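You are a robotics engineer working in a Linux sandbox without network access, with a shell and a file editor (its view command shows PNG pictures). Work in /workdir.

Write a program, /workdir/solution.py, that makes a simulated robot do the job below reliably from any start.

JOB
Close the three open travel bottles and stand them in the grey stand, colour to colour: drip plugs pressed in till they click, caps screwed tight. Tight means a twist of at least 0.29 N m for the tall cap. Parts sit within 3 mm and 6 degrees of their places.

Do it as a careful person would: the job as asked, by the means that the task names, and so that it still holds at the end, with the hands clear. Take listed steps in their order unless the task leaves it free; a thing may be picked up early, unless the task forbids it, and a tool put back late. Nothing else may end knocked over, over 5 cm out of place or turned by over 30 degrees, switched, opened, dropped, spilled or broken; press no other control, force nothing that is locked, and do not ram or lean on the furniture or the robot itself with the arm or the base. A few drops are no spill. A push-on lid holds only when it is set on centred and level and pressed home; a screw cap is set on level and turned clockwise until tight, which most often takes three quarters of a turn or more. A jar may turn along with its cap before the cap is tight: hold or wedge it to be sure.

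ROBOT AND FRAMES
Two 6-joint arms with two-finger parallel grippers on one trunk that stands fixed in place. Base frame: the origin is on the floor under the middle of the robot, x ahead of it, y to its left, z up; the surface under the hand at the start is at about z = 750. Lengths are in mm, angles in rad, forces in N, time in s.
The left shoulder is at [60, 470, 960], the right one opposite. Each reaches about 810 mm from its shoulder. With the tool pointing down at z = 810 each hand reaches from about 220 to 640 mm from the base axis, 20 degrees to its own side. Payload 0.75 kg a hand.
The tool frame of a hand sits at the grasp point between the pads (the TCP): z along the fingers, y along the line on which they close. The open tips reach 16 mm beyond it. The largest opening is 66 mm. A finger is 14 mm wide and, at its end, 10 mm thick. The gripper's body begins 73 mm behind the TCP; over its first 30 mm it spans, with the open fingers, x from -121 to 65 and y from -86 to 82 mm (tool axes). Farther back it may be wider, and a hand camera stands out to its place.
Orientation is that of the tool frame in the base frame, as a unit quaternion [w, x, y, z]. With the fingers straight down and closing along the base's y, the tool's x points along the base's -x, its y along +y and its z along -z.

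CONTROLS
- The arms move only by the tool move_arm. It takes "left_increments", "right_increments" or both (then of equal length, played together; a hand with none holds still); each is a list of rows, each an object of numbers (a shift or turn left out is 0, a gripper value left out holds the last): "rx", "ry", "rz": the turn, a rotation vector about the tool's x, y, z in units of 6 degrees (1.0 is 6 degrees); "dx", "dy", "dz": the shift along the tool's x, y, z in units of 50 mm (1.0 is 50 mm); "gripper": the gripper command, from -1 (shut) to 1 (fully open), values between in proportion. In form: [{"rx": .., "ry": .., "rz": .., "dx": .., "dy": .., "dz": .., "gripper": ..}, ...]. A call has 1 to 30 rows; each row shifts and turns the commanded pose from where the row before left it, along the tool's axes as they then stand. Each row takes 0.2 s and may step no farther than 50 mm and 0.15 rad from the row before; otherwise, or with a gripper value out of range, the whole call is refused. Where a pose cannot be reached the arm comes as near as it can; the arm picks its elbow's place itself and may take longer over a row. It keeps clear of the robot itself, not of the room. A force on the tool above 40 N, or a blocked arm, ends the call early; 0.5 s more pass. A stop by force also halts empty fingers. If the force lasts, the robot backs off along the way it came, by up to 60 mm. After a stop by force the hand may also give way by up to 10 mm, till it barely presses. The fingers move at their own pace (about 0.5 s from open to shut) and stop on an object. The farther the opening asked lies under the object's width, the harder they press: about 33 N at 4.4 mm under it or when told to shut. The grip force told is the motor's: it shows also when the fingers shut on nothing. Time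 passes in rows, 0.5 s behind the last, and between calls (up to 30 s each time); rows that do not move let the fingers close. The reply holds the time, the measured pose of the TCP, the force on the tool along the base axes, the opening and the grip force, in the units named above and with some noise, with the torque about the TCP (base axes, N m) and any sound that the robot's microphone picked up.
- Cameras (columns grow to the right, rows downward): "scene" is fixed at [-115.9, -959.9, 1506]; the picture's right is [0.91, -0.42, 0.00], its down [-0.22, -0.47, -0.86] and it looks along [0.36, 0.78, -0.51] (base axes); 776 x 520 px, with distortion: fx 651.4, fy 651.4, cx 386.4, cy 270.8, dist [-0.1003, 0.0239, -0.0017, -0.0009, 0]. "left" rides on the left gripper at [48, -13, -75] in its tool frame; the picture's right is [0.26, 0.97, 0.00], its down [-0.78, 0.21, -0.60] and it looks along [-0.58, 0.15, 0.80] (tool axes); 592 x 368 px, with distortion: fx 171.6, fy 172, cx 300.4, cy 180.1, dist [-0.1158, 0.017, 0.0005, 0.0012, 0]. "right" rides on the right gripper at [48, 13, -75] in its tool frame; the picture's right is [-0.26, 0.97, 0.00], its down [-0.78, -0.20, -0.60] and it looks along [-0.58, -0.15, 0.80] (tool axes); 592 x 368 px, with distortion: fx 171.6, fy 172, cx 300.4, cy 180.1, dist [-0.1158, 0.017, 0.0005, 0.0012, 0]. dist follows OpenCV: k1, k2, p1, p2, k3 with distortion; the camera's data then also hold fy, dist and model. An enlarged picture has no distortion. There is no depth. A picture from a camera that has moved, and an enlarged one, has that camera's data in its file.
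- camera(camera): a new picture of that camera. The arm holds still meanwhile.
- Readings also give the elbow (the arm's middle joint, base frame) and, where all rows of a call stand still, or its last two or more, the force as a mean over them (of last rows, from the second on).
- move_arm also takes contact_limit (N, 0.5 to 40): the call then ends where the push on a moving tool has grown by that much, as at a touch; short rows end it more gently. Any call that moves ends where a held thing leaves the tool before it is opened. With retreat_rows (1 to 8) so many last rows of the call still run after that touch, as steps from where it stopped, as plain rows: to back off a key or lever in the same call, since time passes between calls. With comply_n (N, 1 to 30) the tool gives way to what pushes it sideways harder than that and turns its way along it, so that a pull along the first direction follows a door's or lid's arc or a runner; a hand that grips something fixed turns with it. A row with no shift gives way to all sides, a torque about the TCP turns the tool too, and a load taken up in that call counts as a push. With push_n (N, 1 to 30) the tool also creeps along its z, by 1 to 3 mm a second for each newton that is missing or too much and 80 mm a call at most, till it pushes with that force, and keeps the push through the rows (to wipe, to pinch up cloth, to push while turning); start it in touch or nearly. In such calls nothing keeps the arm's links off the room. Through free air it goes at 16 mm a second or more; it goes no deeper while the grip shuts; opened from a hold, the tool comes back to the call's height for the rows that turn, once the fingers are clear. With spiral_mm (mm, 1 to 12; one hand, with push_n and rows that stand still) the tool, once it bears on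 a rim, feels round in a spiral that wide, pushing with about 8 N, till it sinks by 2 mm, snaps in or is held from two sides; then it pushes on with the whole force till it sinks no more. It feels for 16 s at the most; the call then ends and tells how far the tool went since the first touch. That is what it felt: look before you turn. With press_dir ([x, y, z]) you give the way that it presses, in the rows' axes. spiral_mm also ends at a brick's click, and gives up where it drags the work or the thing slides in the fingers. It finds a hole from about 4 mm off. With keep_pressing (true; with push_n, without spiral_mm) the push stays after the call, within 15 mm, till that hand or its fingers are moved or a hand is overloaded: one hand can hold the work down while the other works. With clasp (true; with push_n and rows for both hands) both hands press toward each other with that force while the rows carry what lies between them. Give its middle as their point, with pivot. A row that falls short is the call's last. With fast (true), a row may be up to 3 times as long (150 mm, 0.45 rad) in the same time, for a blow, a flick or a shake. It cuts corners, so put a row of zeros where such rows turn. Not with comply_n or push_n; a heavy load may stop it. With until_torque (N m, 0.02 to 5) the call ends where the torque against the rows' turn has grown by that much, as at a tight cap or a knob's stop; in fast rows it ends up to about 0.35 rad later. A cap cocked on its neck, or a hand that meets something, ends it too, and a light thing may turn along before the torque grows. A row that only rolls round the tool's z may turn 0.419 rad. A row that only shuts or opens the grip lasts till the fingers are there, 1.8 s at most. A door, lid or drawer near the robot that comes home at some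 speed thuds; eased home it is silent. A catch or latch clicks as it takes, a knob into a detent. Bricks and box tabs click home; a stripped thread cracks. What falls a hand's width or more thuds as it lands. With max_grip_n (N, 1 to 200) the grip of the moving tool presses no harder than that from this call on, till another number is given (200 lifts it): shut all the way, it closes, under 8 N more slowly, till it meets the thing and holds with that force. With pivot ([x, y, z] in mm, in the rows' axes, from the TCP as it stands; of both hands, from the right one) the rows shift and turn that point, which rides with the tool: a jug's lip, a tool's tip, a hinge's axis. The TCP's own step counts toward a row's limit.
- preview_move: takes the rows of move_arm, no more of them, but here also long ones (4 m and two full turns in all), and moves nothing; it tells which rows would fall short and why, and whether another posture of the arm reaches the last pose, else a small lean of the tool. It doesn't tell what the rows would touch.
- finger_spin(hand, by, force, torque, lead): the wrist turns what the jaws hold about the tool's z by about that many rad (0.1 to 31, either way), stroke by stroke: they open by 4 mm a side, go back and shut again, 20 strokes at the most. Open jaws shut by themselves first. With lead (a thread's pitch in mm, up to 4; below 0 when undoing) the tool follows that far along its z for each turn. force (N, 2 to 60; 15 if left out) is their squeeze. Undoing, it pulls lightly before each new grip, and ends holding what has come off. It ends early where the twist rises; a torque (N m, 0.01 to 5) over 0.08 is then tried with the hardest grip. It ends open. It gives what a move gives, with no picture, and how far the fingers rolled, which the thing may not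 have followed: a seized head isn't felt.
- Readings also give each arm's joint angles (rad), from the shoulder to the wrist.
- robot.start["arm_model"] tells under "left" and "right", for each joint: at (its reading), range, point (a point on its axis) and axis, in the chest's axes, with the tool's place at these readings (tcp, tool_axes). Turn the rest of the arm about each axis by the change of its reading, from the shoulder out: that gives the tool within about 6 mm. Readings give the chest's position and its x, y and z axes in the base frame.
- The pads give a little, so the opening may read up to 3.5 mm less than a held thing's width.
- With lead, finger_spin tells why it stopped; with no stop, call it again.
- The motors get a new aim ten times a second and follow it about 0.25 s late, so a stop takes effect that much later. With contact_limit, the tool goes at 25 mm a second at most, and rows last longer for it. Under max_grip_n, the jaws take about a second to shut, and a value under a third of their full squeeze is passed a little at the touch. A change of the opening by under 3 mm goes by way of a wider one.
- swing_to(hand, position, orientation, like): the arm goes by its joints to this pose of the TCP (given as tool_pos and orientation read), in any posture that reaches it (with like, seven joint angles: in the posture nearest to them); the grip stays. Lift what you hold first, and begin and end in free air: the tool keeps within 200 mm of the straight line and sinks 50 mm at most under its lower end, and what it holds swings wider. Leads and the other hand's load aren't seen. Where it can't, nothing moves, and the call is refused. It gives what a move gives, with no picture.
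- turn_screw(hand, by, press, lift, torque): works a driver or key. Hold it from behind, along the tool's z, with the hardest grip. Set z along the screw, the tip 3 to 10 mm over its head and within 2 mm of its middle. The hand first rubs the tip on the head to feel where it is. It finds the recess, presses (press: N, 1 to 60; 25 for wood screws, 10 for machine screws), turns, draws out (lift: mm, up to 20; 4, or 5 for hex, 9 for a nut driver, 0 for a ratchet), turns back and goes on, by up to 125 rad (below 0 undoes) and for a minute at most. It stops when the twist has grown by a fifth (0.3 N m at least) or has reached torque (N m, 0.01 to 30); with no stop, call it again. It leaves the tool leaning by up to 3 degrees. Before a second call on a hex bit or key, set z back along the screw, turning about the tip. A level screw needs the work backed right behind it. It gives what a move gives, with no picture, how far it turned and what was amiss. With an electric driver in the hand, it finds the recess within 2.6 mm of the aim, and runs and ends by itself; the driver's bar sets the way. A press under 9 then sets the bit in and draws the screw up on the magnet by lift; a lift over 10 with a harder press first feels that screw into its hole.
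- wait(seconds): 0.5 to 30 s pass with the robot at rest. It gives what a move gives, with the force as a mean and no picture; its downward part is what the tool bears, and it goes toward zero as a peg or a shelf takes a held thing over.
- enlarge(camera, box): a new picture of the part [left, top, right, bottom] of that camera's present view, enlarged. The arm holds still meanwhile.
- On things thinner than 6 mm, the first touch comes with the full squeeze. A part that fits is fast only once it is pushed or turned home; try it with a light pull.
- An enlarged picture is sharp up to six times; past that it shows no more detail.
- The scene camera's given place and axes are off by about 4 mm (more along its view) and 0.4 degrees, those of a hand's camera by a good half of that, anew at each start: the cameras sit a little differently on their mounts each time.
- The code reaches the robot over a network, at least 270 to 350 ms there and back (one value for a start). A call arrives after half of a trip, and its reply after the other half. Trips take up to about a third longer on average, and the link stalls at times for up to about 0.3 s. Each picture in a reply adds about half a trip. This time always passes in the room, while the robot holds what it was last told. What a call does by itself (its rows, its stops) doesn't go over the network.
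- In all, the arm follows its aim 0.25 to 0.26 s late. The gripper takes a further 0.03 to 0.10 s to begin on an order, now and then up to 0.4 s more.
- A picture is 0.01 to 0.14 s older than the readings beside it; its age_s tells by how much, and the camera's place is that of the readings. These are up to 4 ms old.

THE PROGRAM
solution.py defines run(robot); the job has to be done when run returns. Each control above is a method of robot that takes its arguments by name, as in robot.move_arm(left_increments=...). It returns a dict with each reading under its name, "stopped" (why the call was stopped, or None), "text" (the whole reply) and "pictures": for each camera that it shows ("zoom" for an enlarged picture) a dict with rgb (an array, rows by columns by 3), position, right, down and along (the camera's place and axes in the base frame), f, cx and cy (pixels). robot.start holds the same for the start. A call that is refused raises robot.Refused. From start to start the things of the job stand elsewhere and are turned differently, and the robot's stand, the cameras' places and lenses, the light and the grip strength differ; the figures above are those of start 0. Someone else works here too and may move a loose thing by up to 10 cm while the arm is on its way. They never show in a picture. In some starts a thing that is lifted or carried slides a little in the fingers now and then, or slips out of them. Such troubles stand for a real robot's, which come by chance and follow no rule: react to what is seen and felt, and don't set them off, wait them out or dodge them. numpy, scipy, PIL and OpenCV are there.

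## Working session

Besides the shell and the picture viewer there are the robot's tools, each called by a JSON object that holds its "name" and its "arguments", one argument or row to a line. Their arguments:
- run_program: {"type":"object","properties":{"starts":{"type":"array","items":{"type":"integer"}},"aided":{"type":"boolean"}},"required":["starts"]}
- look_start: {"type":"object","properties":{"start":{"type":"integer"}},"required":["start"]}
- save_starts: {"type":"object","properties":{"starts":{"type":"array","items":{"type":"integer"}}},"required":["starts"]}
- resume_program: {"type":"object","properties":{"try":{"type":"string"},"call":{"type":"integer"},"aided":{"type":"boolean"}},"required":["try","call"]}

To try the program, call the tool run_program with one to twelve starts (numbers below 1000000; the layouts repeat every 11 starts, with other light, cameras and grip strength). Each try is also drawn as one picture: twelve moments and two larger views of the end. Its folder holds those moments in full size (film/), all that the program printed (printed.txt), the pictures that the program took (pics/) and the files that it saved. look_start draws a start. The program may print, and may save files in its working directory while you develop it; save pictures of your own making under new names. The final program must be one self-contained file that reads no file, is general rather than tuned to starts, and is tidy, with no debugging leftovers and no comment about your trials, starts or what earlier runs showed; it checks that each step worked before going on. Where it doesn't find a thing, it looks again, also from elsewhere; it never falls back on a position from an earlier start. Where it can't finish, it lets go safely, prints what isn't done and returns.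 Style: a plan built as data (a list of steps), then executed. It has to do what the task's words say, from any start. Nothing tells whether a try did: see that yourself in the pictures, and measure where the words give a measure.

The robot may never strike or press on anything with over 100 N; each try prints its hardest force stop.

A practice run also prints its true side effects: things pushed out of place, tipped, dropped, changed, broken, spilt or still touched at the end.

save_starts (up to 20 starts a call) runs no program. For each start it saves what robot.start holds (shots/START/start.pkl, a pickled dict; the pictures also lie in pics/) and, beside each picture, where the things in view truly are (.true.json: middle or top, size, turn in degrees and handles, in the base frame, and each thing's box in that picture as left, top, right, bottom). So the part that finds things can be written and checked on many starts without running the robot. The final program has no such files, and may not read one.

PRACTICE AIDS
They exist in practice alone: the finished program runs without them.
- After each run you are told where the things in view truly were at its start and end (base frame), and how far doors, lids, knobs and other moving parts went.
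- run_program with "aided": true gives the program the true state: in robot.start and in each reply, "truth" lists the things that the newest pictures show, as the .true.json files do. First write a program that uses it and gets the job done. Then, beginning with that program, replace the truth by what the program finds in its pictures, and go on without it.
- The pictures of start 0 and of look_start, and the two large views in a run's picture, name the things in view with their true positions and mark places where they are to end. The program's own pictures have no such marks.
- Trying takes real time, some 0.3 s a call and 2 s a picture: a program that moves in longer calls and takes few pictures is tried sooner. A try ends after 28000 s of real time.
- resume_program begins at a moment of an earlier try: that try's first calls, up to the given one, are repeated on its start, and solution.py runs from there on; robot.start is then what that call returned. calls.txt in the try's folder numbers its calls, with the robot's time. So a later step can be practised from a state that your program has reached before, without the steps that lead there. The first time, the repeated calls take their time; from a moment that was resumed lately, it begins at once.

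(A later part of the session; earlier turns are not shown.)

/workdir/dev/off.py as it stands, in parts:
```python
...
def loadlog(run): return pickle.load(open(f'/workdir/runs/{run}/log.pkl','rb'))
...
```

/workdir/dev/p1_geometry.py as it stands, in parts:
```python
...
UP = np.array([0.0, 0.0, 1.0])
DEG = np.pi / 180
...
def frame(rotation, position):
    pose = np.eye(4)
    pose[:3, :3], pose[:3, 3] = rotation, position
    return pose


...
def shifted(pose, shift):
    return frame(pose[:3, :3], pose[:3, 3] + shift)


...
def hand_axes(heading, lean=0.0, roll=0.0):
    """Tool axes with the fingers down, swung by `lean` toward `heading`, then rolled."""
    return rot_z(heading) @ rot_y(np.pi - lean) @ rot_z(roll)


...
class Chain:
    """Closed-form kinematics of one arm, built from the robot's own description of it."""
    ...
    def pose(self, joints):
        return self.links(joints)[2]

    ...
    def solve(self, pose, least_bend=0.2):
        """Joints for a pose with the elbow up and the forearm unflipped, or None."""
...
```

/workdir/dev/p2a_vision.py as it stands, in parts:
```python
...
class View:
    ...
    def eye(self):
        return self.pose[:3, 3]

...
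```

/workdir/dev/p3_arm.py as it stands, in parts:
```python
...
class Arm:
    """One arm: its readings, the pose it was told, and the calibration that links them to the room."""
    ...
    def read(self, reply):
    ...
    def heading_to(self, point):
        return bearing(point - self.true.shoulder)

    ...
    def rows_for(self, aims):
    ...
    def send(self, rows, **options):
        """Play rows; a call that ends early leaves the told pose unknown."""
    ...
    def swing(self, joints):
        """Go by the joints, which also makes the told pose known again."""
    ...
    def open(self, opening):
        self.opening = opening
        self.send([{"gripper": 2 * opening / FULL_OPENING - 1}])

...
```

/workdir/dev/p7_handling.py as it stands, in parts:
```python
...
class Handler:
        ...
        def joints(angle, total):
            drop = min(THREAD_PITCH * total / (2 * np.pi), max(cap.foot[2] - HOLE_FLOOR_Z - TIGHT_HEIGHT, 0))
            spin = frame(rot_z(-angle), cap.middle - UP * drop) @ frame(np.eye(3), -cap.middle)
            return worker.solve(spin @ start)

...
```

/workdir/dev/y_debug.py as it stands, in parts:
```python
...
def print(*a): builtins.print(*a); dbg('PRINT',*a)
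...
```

View /workdir/pics/a.png

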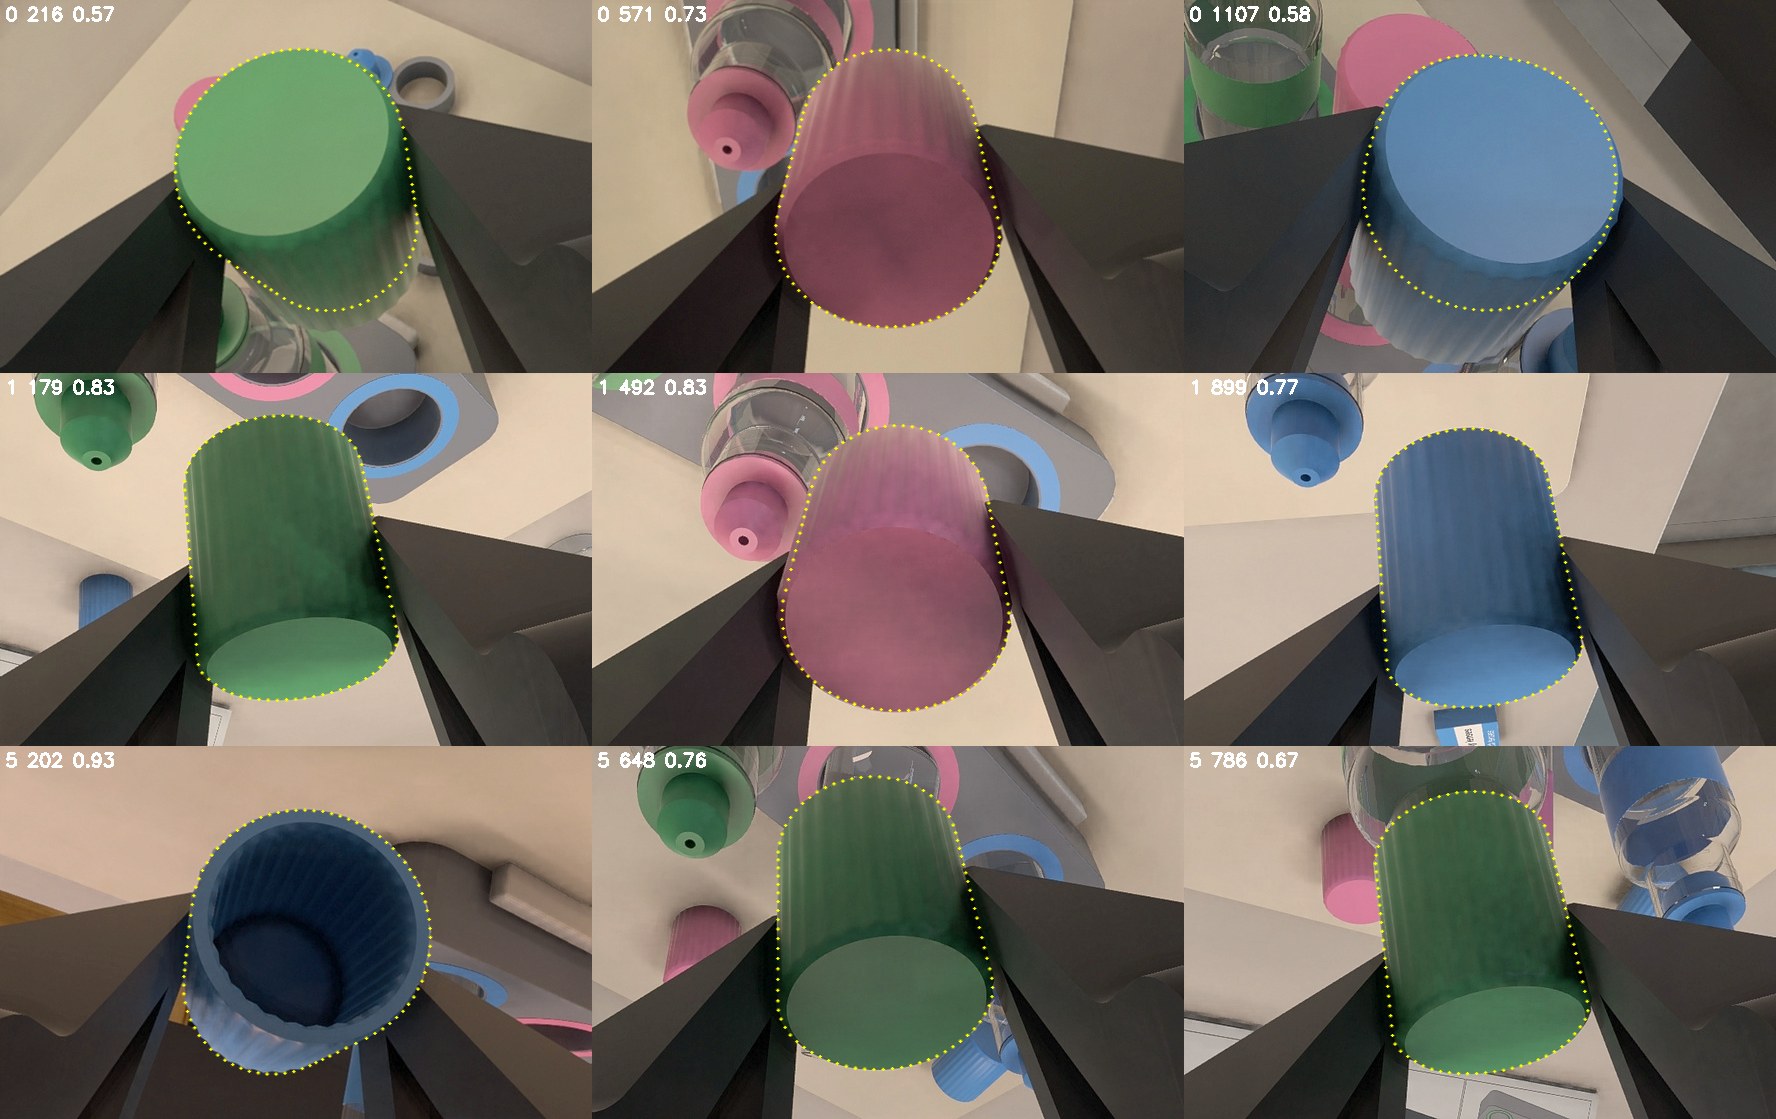

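```bash
cd /workdir/runs/011_start1; awk -F'[][ ]' '$2>=459 && $2<=505' debug.txt | cut -c1-190
```

```text
[462 738]   load 0.81/1 dfoot [ 0.  -0.  -0.2] dtilt 0.2 w 27.4 the pink cap at [370.3 -88.5 901.1] tilt 0.4 az 29 | err [ 0.7  0.4 -0.9] tilt 1 yaw 147
[463 738]   fit r 0.99 d [-0.4  0.5  0.7] the pink plug at [ 394.2 -108.7  859.4] tilt 0.5 az 21 | err [-0.6  0.1  1.4] tilt 0 yaw 82
[463 738]   seat [ 394.1 -108.7  843. ] d [0.1 0.5 0. ]
[463 738]    sink
[464 741]       go r n4 z 913.5 e [-0.5 -1.  -0.4] [-0.2  0.3  0.2] F [ 2.8  3.  -0.7]
[465 743]       go r n5 z 892.1 e [0.2 0.4 0.2] [-0.  -0.1  0.2] F [0.2 0.  0.6]
[466 744]       go r n2 z 885.7 e [-0.3  0.2 -0.2] [-0.1  0.2  0.2] F [0.3 0.5 2.5]
[467 746]       go r n4 z 883.7 e [1.6 1.  6.9] [ 0.4 -0.4 -0.3] F [ 1.6  0.5 13.2]
[468 748]       go r n5 z 913.1 e [-0.3  0.5 -0.8] [0.1 0.  0. ] F [ 0.4  0.6 -3.3]
[468 748]    sink -> False
[470 750]   load 0.83/1 dfoot [0.1 0.  0. ] dtilt 0.3 w 27.4 the pink cap at [369.3 -86.6 903.4] tilt 0.7 az 5 | err [ 0.7  0.3 -0.6] tilt 0 yaw 147
[471 750]   fit r 0.99 d [-0.6  0.9  0.6] the pink plug at [ 394.  -108.2  859.3] tilt 0.5 az 20 | err [-0.8 -0.5  1.3] tilt 0 yaw 81
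[471 750]   seat [ 393.9 -108.3  843. ] d [-0.1  0.9  0. ]
[471 750]    sink
[472 753]       go r n4 z 913.2 e [-1.1  0.8 -0.7] [-0.2  0.2  0. ] F [4.  5.1 0.7]
[473 755]       go r n5 z 891.0 e [-0.2 -1.1 -0.9] [ 0.  -0.1 -0.1] F [-0.1 -0.4  2. ]
[474 756]       go r n2 z 884.3 e [-0.5 -0.6 -1.6] [-0.1  0.2  0.1] F [ 0.6 -1.1  1.4]
[475 757]       go r n1 z 886.6 e [0.3 0.1 0.7] [ 0.2 -0.2  0.1] F [ 0.8  0.5 -1.2]
[476 758]       go r n1 z 886.3 e [0.8 0.8 0.4] [ 0.1 -0.2  0.2] F [-3.  -3.2 -0.5]
[477 760]       go r n1 z 884.4 e [-1.  -1.1 -1.4] [-0.1  0.1  0.2] F [ 4.3  3.5 -0.9]
[478 762]       go r n4 z 883.9 e [1.3 1.  7.1] [ 0.5 -0.7  0.2] F [-0.3 -1.8  8.7]
[479 764]       go r n5 z 912.1 e [-1.4 -0.8 -1.8] [-0.3  0.2  0.1] F [ 0.7 -0.4 -2.5]
[479 764]    sink -> False
[481 765]   load 0.78/1 dfoot [-0.1  0.1  0.1] dtilt 0.2 w 27.4 the pink cap at [370.7 -87.8 902.6] tilt 0.3 az -40 | err [ 0.2  0.1 -0.4] tilt 0 yaw 147
[482 765]   fit r 0.96 d [-0.5  1.2  0.6] the pink plug at [ 394.1 -107.9  859.3] tilt 0.4 az 24 | err [-0.7 -0.2  1.3] tilt 0 yaw 81
[482 765]   seat [ 394.  -107.9  843. ] d [0.  1.3 0. ]
[482 765]    sink
[483 768]       go r n4 z 915.0 e [1.3 1.5 1.1] [ 0.4 -0.1 -0.3] F [-2.1 -1.8  0. ]
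[484 770]       go r n5 z 892.0 e [ 0.3 -0.9  0. ] [ 0.  -0.1 -0.2] F [0.  0.3 0.6]
[485 772]       go r n2 z 886.1 e [ 0.5 -0.3  0.2] [ 0.  -0.1 -0.1] F [-0.7 -0.1  0.9]
[486 773]       go r n1 z 885.2 e [-0.3 -0.3 -0.8] [-0.1 -0.  -0. ] F [-1.   0.   1.3]
[487 774]       go r n1 z 884.8 e [-1.2 -1.  -1.1] [-0.4  0.2  0. ] F [-3.1 -4.  -0.1]
[488 775]       go r n1 z 887.6 e [0.7 0.9 1.7] [0.3 0.2 0.1] F [ 2.5  2.7 -1.3]
[489 777]       go r n5 z 883.8 e [2.1 1.7 6.9] [ 0.6 -0.5 -0.4] F [ 0.9  0.9 12.1]
[490 779]       go r n5 z 913.4 e [-0.9 -0.2 -0.5] [-0.2  0.  -0.1] F [ 1.2 -0.3 -2.5]
[490 779]    sink -> False
[492 781]   load 0.83/2 dfoot [-0.4 -0.1  1.7] dtilt 2.7 w 27.4 the pink cap at [371.6 -87.4 900. ] tilt 3.2 az 34 | err [ 2.1  0.5 -2. ] tilt 0 yaw 147
[493 781]   fit r 0.99 d [-0.2  1.3  0.6] the pink plug at [ 394.3 -107.8  859.3] tilt 0.5 az 22 | err [-0.4 -0.1  1.3] tilt 0 yaw 80
[493 781]   seat [ 394.3 -107.8  843. ] d [0.3 1.4 0. ]
[493 781]    sink
[494 784]       go r n4 z 917.3 e [-0.2  1.6  1.6] [ 0.4 -0.1 -0.2] F [ 3.9  4.8 -1.3]
[495 786]       go r n5 z 895.9 e [0.  0.4 2.1] [ 0.2 -0.2  0.2] F [0.5 0.3 1.1]
[496 788]       go r n3 z 887.5 e [ 0.9 -0.9 -0.3] [-0.   0.2 -0.1] F [-0.4 -0.6  2.1]
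[497 789]       go r n1 z 886.2 e [ 0.2 -1.4 -1.6] [-0.2  0.3 -0.5] F [ 1.9  2.  -1. ]
[498 790]       go r n1 z 888.5 e [0.3 0.7 0.7] [ 0.2 -0.2 -0.1] F [ 4.9  4.6 -1. ]
[499 791]       go r n1 z 888.3 e [-0.1  0.3  0.5] [ 0.1 -0.3  0.3] F [-0.5  0.   2.6]
[500 793]       go r n4 z 884.2 e [1.  0.8 5.4] [ 0.3 -0.4  0.3] F [-1.8 -1.4  7.2]
[501 795]       go r n5 z 915.6 e [-0.8 -0.7 -0.2] [0.1 0.1 0. ] F [ 0.1  0.4 -2.4]
[501 795]    sink -> False
[505 800]   load 0.79/1 dfoot [ 0.4 -0.1 -0.6] dtilt 0.3 w 27.4 the pink cap at [370.5 -85.9 901.5] tilt 2.8 az 31 | err [ 0.9  1.  -1.5] tilt 0 yaw 147
```

```bash
cd /workdir/runs/011_start5; awk -F'[][ ]' '$2>=385 && $2<=420' debug.txt | cut -c1-190
```

```text
[385 692]       go l n1 z 816.4 e [-1.6 -0.9  1.1] [ 0.2  0.2 -0. ] F [ 1.8 -6.7 -2.1]
[386 694]       go l n1 z 815.6 e [-0.3 -0.4  0.3] [ 0.1 -0.  -0. ] F [ 3.1 -6.6 -0.8]
[387 696]       go l n4 z 789.5 e [ 1.5 -2.1  1.2] [-0.5 -0.2 -0.2] F [-2.   2.9  0.8]
[388 696]   fit l 0.96 d [ 0.1 -0.  -0.1] the pink plug at [330.5 -48.1 767.3] tilt 0.7 az 129 | err [1.  0.2 0.3] tilt 0 yaw 56
[389 698]       go l n3 z 779.4 e [-0.9  3.  -5.1] [ 0.5  0.2 -0.3] F [ 0.3 -1.2  1.8]
[390 699]       go l n1 z 784.8 e [ 1.4 -0.   0.3] [-0.1 -0.3 -0.1] F [-0.1 -0.7 -2.8]
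[391 701]     shut l 11.6 33.2
[394 706]   load 0.99/1 dfoot [-1.5  0.8 -1.9] dtilt 1.7 w 11.6 the pink plug at [365.1  75.3 891.5] tilt 1.2 az 141 | err [0.5 0.6 0.5] tilt 2 yaw 74
[395 706]   fit l 0.94 d [0.9 1.9 1. ] the pink bottle at [388.7  96.4 809.3] tilt 0.1 az -91 | err [-0.9  0.7  1.3] tilt 0 yaw 88
[395 706]   seat [388.7  96.3 845.8] d [0.8 2.  0. ]
[395 706]    sink
[396 710]       go l n4 z 907.1 e [ 0.6 -0.6 -1.5] [-0.  -0.2 -0.3] F [-3.5  3.2 -0.2]
[397 711]       go l n4 z 890.3 e [ 0.5  1.1 -1.6] [0.5 0.  0.1] F [1.4 0.  1.4]
[398 713]       go l n2 z 885.4 e [-0.7  0.1 -0.5] [0.  0.3 0.1] F [ 0.3 -0.4  1.6]
[399 714]       go l n1 z 884.4 e [-0.2  0.8 -1.5] [ 0.2 -0.1 -0. ] F [ 3.7 -4.8 -0.5]
[400 715]       go l n1 z 887.0 e [0.4 0.5 1.1] [ 0.1 -0.2 -0. ] F [-0.4  0.1 -2.8]
[401 717]       go l n1 z 886.9 e [ 0.4 -0.2  1. ] [-0.  -0.1 -0. ] F [-3.1  4.2 -0.1]
[402 719]       go l n5 z 880.3 e [ 1.2 -0.2  3.4] [-0.5 -0.5 -0. ] F [ 0.2 -0.8  4.2]
[403 720]       go l n4 z 879.4 e [ 3.3 -0.9  6.7] [-0.8 -0.9  0.2] F [-0.2  1.6  8.2]
[404 723]       go l n5 z 906.7 e [-0.8 -0.5 -2. ] [-0.1 -0.  -0. ] F [ 0.5 -0.5 -2.4]
[404 723]    sink -> False
[406 725]   load 0.87/1 dfoot [ 0.5 -1.   3. ] dtilt 0.9 w 11.7 the pink plug at [365.1  71.6 888.1] tilt 2.4 az 131 | err [-0.4 -0.   0.1] tilt 5 yaw 75
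[407 725]   fit l 0.05 NONE the pink bottle at [387.8  94.5 808.4] tilt 0.3 az -70 | err [-20.8 -11.2  -6.6] tilt 36 yaw 89
[407 725]   seat [387.9  94.3 845.8] d [0. 0. 0.]
[407 725]    sink
[408 728]       go l n4 z 912.9 e [-1.1 -1.4  1.2] [-0.1 -0.2 -0.1] F [-3.5  4.5  0.3]
[409 730]       go l n4 z 894.3 e [-0.5 -1.  -0.6] [-0.5  0.1 -0.1] F [ 1.  -1.3  1.6]
[410 732]       go l n2 z 887.6 e [-0.4  0.4 -1.3] [-0.2 -0.   0. ] F [-0.8 -0.9  1.5]
[411 733]       go l n1 z 886.8 e [ 0.   0.9 -2.1] [0.3 0.1 0.2] F [-2.8  4.1  0. ]
[412 734]       go l n1 z 889.0 e [ 1.  -0.9  0.1] [-0.  -0.1  0.1] F [ 0.6  0.  -2.2]
[413 736]       go l n1 z 891.6 e [ 0.7 -1.8  2.7] [-0.4 -0.2  0.1] F [ 3.3 -5.5 -1.7]
[414 738]       go l n5 z 879.2 e [-0.1  1.8 -0.6] [ 0.4 -0.2 -0.3] F [-0.8  1.1  0. ]
[415 739]       go l n3 z 875.3 e [-0.9  1.2 -0.4] [ 0.3  0.2 -0.1] F [-0.5  0.9  1.4]
[415 739]    sink -> True
[415 739]    press
[416 741]       go l n2 z 864.4 e [-4.1  4.2 -9.4] [1. 1. 0.] F [-0.8 -0.2  0.9] push 6 M 0.05 other 0.00 Fo [1.1, -0.2, 0.7]
[417 742]       go l n2 z 862.7 e [ -5.6   6.5 -11.1] [ 1.5  1.5 -0.2] F [-2.2  1.3 -2.8] push 10 M 0.03 other -0.04 Fo [0.8, 0.1, -1.1]
[418 744]       go l n2 z 858.5 e [ -6.7   7.2 -15.3] [1.9 1.8 0. ] F [ 0.4  0.8 -0.5] push 14 M -0.01 other -0.02 Fo [0.5, 0.2, -0.5]
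[419 745]       go l n2 z 858.5 e [ -6.6   6.9 -15.3] [1.8 1.7 0. ] F [ 0.6 -0.1  1. ] push 18 M -0.03 other 0.01 Fo [0.3, 0.6, -0.3]
[420 746]       go l n2 z 853.6 e [ -9.3   9.4 -20.2] [2.5 2.3 0.1] F [-0.6 -0.5  1. ] push 23 M -0.02 other 0.00 Fo [-0.1, 0.3, -0.3]
```

```bash
cd /workdir; ls runs dev dev/old | head -150; cat dev/build.sh; head -c 1500 runs/011_start1/calls.txt
```

```text
dev:
a1.py
a10.py
a11.py
a12.py
a13.py
a14.py
a15.py
a16.py
a2.py
a3.py
a4.py
a5.py
a6.py
a7.py
a8.py
a9.py
b1.py
base0.py
build.sh
c1.py
c2.py
c3.py
cal0.pkl
cal_004_start1.pkl
cal_004_start16.pkl
cal_004_start2.pkl
cal_004_start9.pkl
d1.py
e1.py
e2.py
e3.py
kin0.py
o1.txt
o2.txt
off.py
old
p1_geometry.py
p2a_vision.py
p2b_outline.py
p2c_shapes.py
p2d_parts.py
p3_arm.py
p4_paths.py
p5_eyes.py
p6_grips.py
p7_handling.py
p8_job.py
sh.py
t1.py
t2.py
vis0.py
x1.py
x2.py
x3.py
x4.py
x_common.py
y_debug.py

dev/old:
p1_geometry.py
p2a_vision.py
p2b_outline.py
p2c_shapes.py
p2d_parts.py
p3_arm.py
p4_paths.py
p5_eyes.py

runs:
002_start0
003_start0
004_start1
004_start16
004_start2
004_start9
005_start4
005_start7
006_start4
006_start7
007_start2
007_start5
008_start1
009_start12
010_start0
010_start7
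011_start0
011_start1
011_start5
#!/bin/bash
cd /workdir/dev; cat p[0-9]*.py "$@" > ../solution.py; python3 -m py_compile ../solution.py && wc -l ../solution.py
1 2.0 s swing_to
2 4.0 s swing_to
3 4.3 s enlarge
4 6.3 s move_arm
5 11.6 s move_arm
6 11.9 s enlarge
7 12.4 s enlarge
8 16.1 s move_arm
9 16.5 s enlarge
10 17.9 s move_arm
11 18.2 s enlarge
12 23.6 s move_arm
13 23.9 s enlarge
14 26.6 s move_arm
15 27.0 s enlarge
16 31.4 s move_arm
17 31.7 s enlarge
18 35.7 s move_arm
19 36.0 s enlarge
20 38.6 s swing_to
21 40.3 s swing_to
22 40.6 s enlarge
23 43.4 s swing_to
24 44.4 s swing_to
25 44.7 s enlarge
26 46.9 s swing_to
27 48.4 s swing_to
28 49.9 s swing_to
29 51.4 s swing_to
30 51.8 s enlarge
31 59.8 s move_arm
32 65.2 s move_arm
33 65.5 s enlarge
34 68.2 s move_arm
35 75.1 s move_arm
36 77.5 s move_arm
37 78.7 s move_arm
38 83.7 s move_arm
39 84.0 s enlarge
40 84.5 s enlarge
41 88.2 s move_arm
42 88.5 s enlarge
43 90.0 s move_arm
44 90.3 s enlarge
45 96.1 s move_arm
46 96.4 s enlarge
47 99.9 s move_arm
48 100.2 s enlarge
49 104.2 s move_arm
50 104.5 s enlarge
51 107.0 s swing_to
52 108.8 s swing_to
53 109.2 s enlarge
54 111.8 s swing_to
55 112.2 s enlarge
56 115.2 s swing_to
57 115.5 s enlarge
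58 118.0 s swing_to
59 119.5 s swing_to
60 121.0 s swing_to
61 122.6 s swing_to
62 122.9 s enlarge
63 131.4 s move_arm
64 137.2 s move_arm
65 137.5 s enlarge
66 140.2 s move_arm
67 144.7 s move_arm
68 151.7 s move_arm
69 153.7 s move_arm
70 154.0 s enlarge
71 154.7 s camera
72 155.2 s camera
73 155.7 s camera
74 156.5 s enlarge
75 157.0 s enlarge
76 157.4 s enlarge
77 158.4 s enlarge
78 158.8 s enlarge
79 159.3 s enlarge
80 160.2 s enlarge
```

```bash
cd /workdir/dev; cat > e2.py <<'EOF'
from off import *
L=[e for e in loadlog('011_start1') if e['tag']=='follow' and 464<=e['call']<=501 and e['side']=='right']
np.set_printoptions(precision=1,suppress=True,linewidth=220)
pj=None
for e in L:
    d=(e['joints']-pj)*1000 if pj is not None else 0
    print(e['call'],'n',e['n'],'way',e['way'].astype(int),'moved',d,'err',(e['joints']-e['target'])*1000,'trim',np.where(e['way']>0,e['trim'][0],e['trim'][1])*1000)
    pj=e['joints']
print(pj)
EOF
python3 e2.py
```

```text
464 n 4 way [-1 -1  1 -1 -1 -1] moved 0 err [-1.2  0.7  0.   1.7  5.  -4.4] trim [ 0.9 -3.5 -3.4  2.5  3.1 -1.8]
465 n 5 way [ 1  1  1 -1 -1  1] moved [  1.8  21.3  37.3  -3.6 -65.9   2.4] err [ 0.8  0.2 -1.2 -1.8 -0.5 -2.2] trim [ 0.5 -3.5 -2.6  3.8  3.5 -3. ]
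466 n 2 way [-1  1  1  1 -1  1] moved [ -0.2   9.1   6.6   2.  -10.5  -0.1] err [ 0.7  2.6 -4.   0.3  5.  -2.3] trim [ 0.4 -5.4  0.2  3.9 -0.  -1.4]
467 n 4 way [-1  1  1  1 -1  1] moved [ -1.7  -0.3   7.4  -0.2 -20.3   7.2] err [-0.9 -8.3 -9.7  0.2  8.5  4.8] trim [ 0.4 -5.4  0.2  3.9 -0.  -1.4]
468 n 5 way [ 1 -1 -1  1  1 -1] moved [  2.  -30.3 -49.4   1.5  88.   -4.9] err [ 0.7  0.4  2.   1.4 -3.7  0.4] trim [-0.  -3.8 -4.4  2.9  3.  -2. ]
469 n 4 way [ 1  1 -1  1  1  1] moved [ 62.3   3.1 -13.3   4.   16.7  63.1] err [ 0.7 -0.3 -3.   2.5  5.7  1.9] trim [-0.5 -5.1 -2.3  1.2 -0.5 -2.7]
472 n 4 way [-1 -1  1 -1 -1 -1] moved [-58.5  -2.6  12.2  -7.5 -14.2 -58.8] err [ 3.   3.6 -3.8 -0.7  5.   2.9] trim [-1.7 -6.4  2.9  4.2 -3.5 -4. ]
473 n 5 way [-1  1  1 -1 -1 -1] moved [ -3.8  14.4  51.9  -0.9 -73.3  -1. ] err [-0.6 -3.8  9.7 -1.4 -8.   1.5] trim [-1.3 -2.5 -0.6  5.2 -0.  -5.1]
474 n 2 way [ 1  1  1 -1 -1 -1] moved [ 0.2 12.1  2.4  2.  -8.8 -3.4] err [-0.3  1.6  2.8  0.6 -0.7 -2. ] trim [-0.3 -3.6 -2.6  4.8  0.5 -3.7]
475 n 1 way [ 1 -1 -1 -1 -1 -1] moved [ 0.  -5.3  1.2 -0.7 -5.2 -0.4] err [-0.3 -3.7  4.  -0.  -5.9 -2.5] trim [ 0.  -3.  -5.9  4.8  5.  -1.4]
476 n 1 way [ 1  1 -1 -1  1 -1] moved [ 0.6  4.2 -6.4 -0.8  3.7  0.2] err [ 0.3  0.5 -2.4 -0.8 -2.2 -2.3] trim [-0.2 -4.  -3.8  5.6  1.5  0.6]
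477 n 1 way [ 1 -1  1 -1  1 -1] moved [-0.  -2.7 11.3  0.2 -2.6  0.1] err [ 0.3 -2.2  9.  -0.6 -4.8 -2.2] trim [-0.5 -1.  -7.1  6.1  5.8  2.6]
478 n 4 way [ 1  1  1 -1 -1 -1] moved [  0.2  -0.1   2.   -2.1 -18.8   0.4] err [  0.5 -12.9  -2.2  -2.7   0.2  -2. ] trim [-0.5 -4.  -7.1  6.1  5.   2.6]
479 n 5 way [ 1 -1 -1  1  1 -1] moved [  0.8 -25.9 -53.5   2.9 100.3   0.1] err [ 0.9  0.5  5.2 -0.1  0.3 -1.3] trim [-1.2 -1.4 -7.3  1.2  5.6  3.5]
480 n 4 way [ 1  1 -1  1  1  1] moved [ 58.9   2.8 -13.8   2.3  10.2  55.8] err [-1.  -3.3  4.4 -2.2 -3.  -5.2] trim [ -0.5  -1.7 -10.3   2.8   7.7   0.8]
483 n 4 way [-1  1 -1 -1 -1 -1] moved [-62.3   5.4 -10.1  -0.2  -3.7 -53.1] err [-1.4  1.3 -5.9  4.1 -2.1  2. ] trim [-0.2 -2.6 -6.8  3.2  6.4  2.1]
484 n 5 way [ 1  1  1 -1 -1 -1] moved [ -0.4  18.1  48.4  -4.6 -60.8  -0.2] err [-1.6 -2.2  3.7 -0.3 -2.5  1.3] trim [ 0.6 -1.1 -9.7  3.5  8.2  1.2]
485 n 2 way [ 1  1  1 -1 -1 -1] moved [  0.5   8.3   6.   -0.  -14.4  -0.2] err [-1.  -0.5  0.3 -0.3 -0.9  1. ] trim [ 1.3 -0.7 -9.9  3.6  8.8  0.5]
486 n 1 way [ 1  1  1 -1 -1 -1] moved [ 1.9  0.8  1.9 -2.  -0.4  0.7] err [ 0.9  0.3  2.2 -2.2 -1.3  1.7] trim [  0.6  -1.  -11.8   5.6   9.9  -1. ]
487 n 1 way [-1  1 -1  1  1 -1] moved [ 0.2  0.6  0.1  0.2  5.3 -0.2] err [ 1.1  0.9  2.3 -2.1  4.   1.5] trim [-1.2 -1.9 -8.9  4.6  4.1 -2.3]
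488 n 1 way [-1 -1 -1  1 -1 -1] moved [ -3.4   0.5 -10.7   8.7   2.1  -7.3] err [-2.3  1.4 -8.4  6.6  6.1 -5.9] trim [ 0.9 -2.6 -4.4  0.1  5.4  2.2]
489 n 5 way [ 1  1  1 -1 -1  1] moved [  1.3   0.4  12.8  -6.2 -26.4  11.6] err [-0.9 -8.7 -8.9  0.5  3.4  5.5] trim [  0.6  -1.9 -11.8   5.6   5.4   0.8]
490 n 5 way [ 1 -1 -1 -1  1 -1] moved [  3.1 -31.  -49.   -2.   96.1  -2.3] err [ 1.8 -1.   3.5 -1.8 -0.5  4. ] trim [-0.7 -1.9 -6.8  6.9  4.4 -0.6]
491 n 4 way [ 1  1 -1  1  1  1] moved [58.8  2.4 -5.4  6.6 11.  57.9] err [-1.3  2.2 -1.8 -1.8  5.9  1.6] trim [ 0.2 -3.4 -5.6  1.4  0.9 -0.3]
494 n 4 way [-1 -1  1 -1 -1 -1] moved [-51.  -45.4  66.   -9.6 -82.7 -47. ] err [ 1.  -1.4 -2.9  3.5 -0.9  3.6] trim [ 0.1 -1.  -9.8  4.5  6.1 -3.1]
495 n 5 way [-1  1  1 -1 -1 -1] moved [ -0.6  19.3  41.9  -4.  -61.5  -5.7] err [ 0.6 -4.8  1.1 -0.1 -1.7 -3.2] trim [ -0.3  -0.  -10.6   4.6   7.3  -0.9]
496 n 3 way [-1  1  1 -1 -1  1] moved [ -3.9  13.7   5.6   1.8 -11.4   1.9] err [-3.2  1.9 -2.5  1.9  3.1 -1.6] trim [ 2.  -1.4 -8.8  3.2  5.2  0.8]
497 n 1 way [ 1 -1  1 -1 -1  1] moved [ 0.3  0.8  3.1  0.2 -0.6  6.9] err [-3.   2.7  0.6  2.1  2.5  5.3] trim [ 2.8 -3.4 -9.3  1.4  3.  -3.7]
498 n 1 way [ 1 -1  1 -1 -1 -1] moved [ 3.5 -4.3 -0.2 -2.3 -6.3 -2.9] err [ 0.6 -1.6  0.4 -0.2 -3.9  2.4] trim [ 2.3 -2.  -9.7  1.6  6.4 -3. ]
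499 n 1 way [-1  1  1 -1  1 -1] moved [ 0.6 -1.8  3.8 -1.5 -2.1 -5.7] err [ 1.2 -3.3  4.1 -1.7 -5.9 -3.4] trim [  0.9   1.6 -12.    3.1   5.4   0. ]
500 n 4 way [-1  1  1 -1 -1  1] moved [ -1.2   6.1   4.1   0.1 -13.9  -0.2] err [ 0.1 -8.2 -4.7 -1.3  4.1 -4. ] trim [  0.9   1.6 -12.    3.1   6.4  -3.7]
501 n 5 way [-1 -1 -1  1  1  1] moved [ -0.7 -35.7 -49.3   5.1  94.   -0. ] err [-1.  -3.2  6.1  3.  -2.6 -2.2] trim [ 1.6  0.2 -9.1 -0.7  7.3 -2.2]
[ 0.8  0.5  1.3 -0.1  1.3  0. ]
```

```bash
cd /workdir/dev; wc -l x*.py; cat x_common.py | head -50; cat x2.py | head -60
```

```text
   16 x1.py
   49 x2.py
   63 x3.py
   10 x4.py
   80 x_common.py
  218 total


import pickle, time
np.set_printoptions(suppress=True,precision=1,linewidth=200)
LOG=[]
def keep(tag,view,**kw):
    LOG.append(dict(tag=tag,rgb=np.clip(view.raw,0,255).astype(np.uint8),focal=view.focal,middle=view.middle,dist=view.dist,told=view.told,pose=view.pose,tool=view.tool,**kw))
def save(): pickle.dump(LOG,open('log.pkl','wb'))
_init=View.__init__
def _vi(self,picture):
    _init(self,picture); self.raw=picture['rgb']; self.serial=None
View.__init__=_vi
def jmove(arm,q,opening=None):
    d=q-arm.joints; n=int(max(abs(d).max()/0.12,norm(gap(arm.pose,arm.true.pose(q))[:3])/40))+2
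    s=np.arange(1,n+1)/n; s=s-np.sin(2*np.pi*s)/(2*np.pi)*0.2
    if not arm.follow([arm.joints+d*k for k in s],opening): print('stopped',arm.reply['stopped'])
def park(arm):
    jmove(arm,arm.solve(frame(hand_axes(0),arm.true.shoulder*[1,1,0]+[290,0,1030])))
def show(arm,tag,target=None):
    state(arm,tag); r=arm.reply; extra={k:v for k,v in r.items() if k not in START_KEYS and 'allow' not in k and k!='truth'}
    print(tag,arm.side[0],'t',r['time'],'p',arm.pose[:3,3],'' if target is None else f'err {gap(target,arm.pose)[:3]} {gap(target,arm.pose)[3:]/DEG}','F',arm.force,'M',r[arm.side+'_moment'],'w',arm.width,r[arm.side+'_gripper_force'],r['stopped'] or '')
def truth(reply,name): return [t for t in reply.get('truth',[]) if t['name']==name]
def setup(robot,sides=SIDES):
    global START_KEYS
    START_KEYS=set(robot.start)
    arms={s:Arm(robot,s) for s in SIDES}
    for a in arms.values(): park(a)
    r=robot.camera(camera='scene'); scene=View(r['pictures']['scene'])
    t=truth(r,'bottle stand')+truth(robot.start,'bottle stand')
    stand=Stand(np.array(t[0]['centre'][:2]+[STAND_Z]) if t else np.array([448,-61,STAND_Z]),np.pi/2)
    pts=[stand.hole(c) for c in COLOURS]
    for s in sides:
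        a=arms[s]; a.grip(40); v=a.look(carry(a.pose,[[0,-30,16],[0,30,16],[0,0,-15]]),8); ms=fit_fingers(v,a.width); a.ms=ms; print('fingers',ms); a.grip(66)
        D=a.distance_to(stand.centre); h=a.heading_to(stand.centre)
        for out,side,z,lean,roll in ((0,0,1000,0,0),(20,0,930,0,-60),(20,0,930,0,60),(-60,100,950,0,30),(-60,-100,950,0,-30),(-50,0,925,40,0),(-130,0,950,65,0),(-30,0,950,35,160)):
            rad=min(D+out,530+200*np.sin(lean*DEG)); hh=h+side/rad
            p=a.true.shoulder+rad*level(hh); p[2]=z
            q=a.true.solve(frame(hand_axes(hh,lean*DEG,roll*DEG*a.true.sign),p))
            if q is None: print('no ik',out,lean,roll); continue
            jmove(a,q); v=a.look(pts,45 if len(a.sightings)<2 else 32)
            ok=a.sight_stand(v,stand); keep('cal'+s,v,ok=ok,joints=v.joints)
            if ok: e=a.calibrate(ms)
        print(s,len(a.sightings),'res',e.std(0),'zero',a.true.zero*1000,'mount',gap(a.told_mount,a.mount)[:3])
        if s!=sides[-1]: park(a)
    return arms,stand,scene

def near(reply,name,p):
    ts=[t for t in reply.get('truth',[]) if name in t['name']]
    return min(ts,key=lambda t:norm(np.array(t['centre'])-p)) if ts else None
def brief(t): return None if t is None else (t['centre'],'yaw',t['yaw'],'tilt',t['tilt'])
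def run(robot):
    robot=Spy(robot)
    try: body(robot)
    finally: save()
def body(robot):
    arms,stand,scene=setup(robot,('right',))
    a=arms['right']; A=np.array
    bottle=A([437,-260,802.]); plug=A([330,-152,767.]); cap=A([313,-300,772.])
    # close-ups
    for name,p in (('banded',bottle+[0,0,25]),('plug',plug),('cap',cap)):
        for dh,lean,d in ((0,45,85),(0,20,75)) if name!='banded' else ((-20,60,110),(0,15,70)):
            R=hand_axes(a.heading_to(p)+dh*DEG,lean*DEG,0); R=R if name=='banded' else R
            pose=frame(R,p-R[:,2]*d-R[:,0]*-5); q=a.true.solve(pose)
            if q is None: print('noik',name,lean); continue
            jmove(a,a.solve(shifted(pose,[0,0,80]))); a.go(pose); t=peek(a,name,p,'close_'+name,22 if name!='banded' else 45); print(name,brief(t)); a.go(shifted(pose,[0,0,80]))
    # bottle
    jmove(a,a.solve(down(a,bottle+[0,0,90])))
    t=peek(a,'banded',bottle,'pre',50); b=A(t['centre'],float); g=down(a,b+[0,0,22])
    fine(a,shifted(g,[0,0,50]),'above',opening=56); fine(a,g,'at'); a.grip(0); show(a,'shut')
    a.go(shifted(g,[0,0,45]),60); show(a,'lift',shifted(g,[0,0,45])); t=peek(a,'banded',b+[0,0,45],'held',50); print('held',brief(t), A(t['centre'])-a.pose[:3,3])
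    h=stand.hole('pink'); g=down(a,h+[0,0,68+6]); fine(a,shifted(g,[0,0,15]),'over',100); fine(a,g,'over2'); t=peek(a,'banded',h+[0,0,50],'over',50); print(brief(t))
    for dz in (-10,-20,-26,-30,-34):
        a.go(shifted(g,[0,0,dz]),30); show(a,f'dz{dz}',shifted(g,[0,0,dz]))
    a.grip(50); show(a,'open'); t=peek(a,'banded',h+[0,0,50],'in',50); print('in hole',brief(t)); B=A(t['centre'],float); top=B+[0,0,46]
    a.go(down(a,top+[0,0,50])); peek(a,'banded',top,'mouth',22)
    # plug
    jmove(a,a.solve(down(a,plug+[0,0,130]))); a.go(down(a,plug+[0,0,60]),opening=30)
    t=peek(a,'plug',plug,'pre',25); b=A(t['centre'],float); g=down(a,b+[0,0,-11.5+11+16.5+0.5])
    fine(a,shifted(g,[0,0,20]),'above'); fine(a,g,'at'); peek(a,'plug',plug,'around',25); a.grip(0); show(a,'shut'); peek(a,'plug',plug,'shut',25)
    a.go(shifted(g,[0,0,110]),100); t=peek(a,'plug',b+[0,0,110],'held',25); print('held',brief(t), A(t['centre'])-a.pose[:3,3])
    g=down(a,top+[0,0,28+4]); fine(a,shifted(g,[0,0,10]),'over',100); fine(a,g,'over2'); t=peek(a,'plug',top,'over',25); print(brief(t))
    for dz in (-4,-8,-12,-16,-20,-26,-32,-40,-50):
        a.follow([a.solve(shifted(g,[0,0,dz]))]*2); show(a,f'dz{dz}',shifted(g,[0,0,dz]))
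        if dz in (-12,-20,-50): t=peek(a,'plug',top,'press',25); print('   ',brief(t),brief(near(robot.pic,'banded',top)))
    print(a.reply['text'])
    a.follow([a.joints]); a.grip(30); a.go(down(a,top+[0,0,70])); t=peek(a,'plug',top,'plugged',25); print('plugged',brief(t),brief(near(robot.pic,'banded',top)))
    # cap
    jmove(a,a.solve(down(a,cap+[0,0,140]))); a.go(down(a,cap+[0,0,60]),opening=48)
    t=peek(a,'cap',cap,'pre',28); b=A(t['centre'],float); g=down(a,b+[0,0,12])
    fine(a,shifted(g,[0,0,30]),'above'); fine(a,g,'at'); a.grip(0); show(a,'shut')
    a.go(shifted(g,[0,0,130]),100); t=peek(a,'cap',b+[0,0,130],'held',28); print('held',brief(t), A(t['centre'])-a.pose[:3,3])
    g=down(a,top+[0,0,28.5+18]); fine(a,shifted(g,[0,0,5]),'over',100); fine(a,g,'over2'); t=peek(a,'cap',top,'over',32); print(brief(t))
    for dz in (-10,-18,-22,-26,-30,-36):
        a.follow([a.solve(shifted(g,[0,0,dz]))]*2); show(a,f'dz{dz}',shifted(g,[0,0,dz]))
    t=peek(a,'cap',top,'on',32); print('on',brief(t),brief(near(robot.pic,'banded',top)))
    for k in range(4):
        a.read(robot.finger_spin(hand='right',by=3.0,force=30,torque=0.4,lead=3)); show(a,'spin'); print(a.reply['text'][-330:] if k in(0,3) else '')
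        t=peek(a,'cap',top,'spun',32); print('spun',brief(t),brief(near(robot.pic,'banded',top)))
    a.in_step=False; a.grip(50); a.go(down(a,top+[0,0,90])); peek(a,'cap',top,'end',32)
```

```bash
cd /workdir/dev; cat > x5.py <<'EOF'


import pickle
def run(robot):
    LOG=[]
    a=Arm(robot,'right'); l=Arm(robot,'left'); l.swing(l.rest); a.swing(a.rest)
    def rec(tag): LOG.append((tag,a.reply['time'],a.aim.copy(),a.joints.copy(),a.force.copy(),np.array(a.reply['right_joint angles'])[Chain.JOINTS]))
    def to(aims,tag): a.send(a.rows_for(aims)); rec(tag)
    try:
        spot=np.array([400,-110,960.]); P=frame(hand_axes(a.heading_to(spot),15*DEG),spot)
        a.swing(a.solve(P)); rec('swing')
        for k in range(5): to([a.aim],'hold')
        for k in range(2): a.read(robot.wait(seconds=3)); rec('wait')
        e=np.eye(6)
        for k in range(12): to([a.aim+e[0]*0.0012],'j0+')
        for k in range(16): to([a.aim-e[0]*0.0012],'j0-')
        P=a.told.pose(a.aim)
        for k in range(14): P=shifted(P,-UP*1.5); to([a.told.solve(P,0.1)],'z-')
        a.read(robot.wait(seconds=3)); rec('wait')
        for k in range(10): P=shifted(P,UP*1.5); to([a.told.solve(P,0.1)],'z+')
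        for k in range(6):
            for way in (1,-1):
                n=4 if k<3 else 10
                s=np.arange(1,n+1)/n
                to([a.told.solve(shifted(P,way*UP*20*t),0.1) for t in s],f'cyc{way}'); P=shifted(P,way*UP*20)
        a.read(robot.wait(seconds=3)); rec('wait')
    finally: pickle.dump(LOG,open('log.pkl','wb'))
EOF
./build.sh x5.py
```

```text
2196 ../solution.py
```

{"name": "run_program", "arguments": {
  "starts": [1],
  "aided": true
}}

```text
start 1: the program ran to its end; ended at 107 s after 76 calls; force stops 0; side effects: none; picture: runs/012_start1/film.png
truly, at the start (base frame, mm): blue-banded bottle middle [399.0, 142.0, 796.0], turned 174.0 degrees; pink-banded bottle middle [437.0, -260.0, 802.0], turned -65.0 degrees; green-banded bottle middle [546.0, -169.0, 802.0], turned -29.0 degrees; drip plug middle [447.0, -360.0, 759.0], turned -141.0 degrees; tall cap middle [589.0, -53.0, 766.0], turned -98.0 degrees; drip plug middle [458.0, -42.0, 767.0], turned 66.0 degrees; tall cap middle [313.0, -300.0, 772.0], turned 130.0 degrees; drip plug middle [330.0, -152.0, 767.0], turned -41.0 degrees; tall cap middle [455.0, 64.0, 772.0], turned -22.0 degrees; bottle stand middle [398.0, -111.0, 769.0], turned -90.0 degrees; bottle board middle [433.0, -121.0, 758.0], turned -90.0 degrees; lens box middle [358.0, 385.0, 759.0], turned -86.0 degrees; wipes box middle [463.0, 380.0, 758.0], turned -95.0 degrees
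truly, at the end (base frame, mm): blue-banded bottle middle [399.0, 142.0, 796.0], turned 174.0 degrees; pink-banded bottle middle [437.0, -260.0, 802.0], turned -65.0 degrees; green-banded bottle middle [546.0, -169.0, 802.0], turned -29.0 degrees; drip plug middle [447.0, -360.0, 759.0], turned -141.0 degrees; tall cap middle [589.0, -53.0, 766.0], turned -98.0 degrees; drip plug middle [458.0, -42.0, 767.0], turned 66.0 degrees; tall cap middle [313.0, -300.0, 772.0], turned 130.0 degrees; drip plug middle [330.0, -152.0, 767.0], turned -41.0 degrees; tall cap middle [455.0, 64.0, 772.0], turned -22.0 degrees; bottle stand middle [398.0, -111.0, 769.0], turned -90.0 degrees; bottle board middle [433.0, -121.0, 758.0], turned -90.0 degrees; lens box middle [358.0, 385.0, 759.0], turned -86.0 degrees; wipes box middle [463.0, 380.0, 758.0], turned -95.0 degrees; bottle leaflet middle [771.0, -93.0, 883.0], turned -92.0 degrees
```

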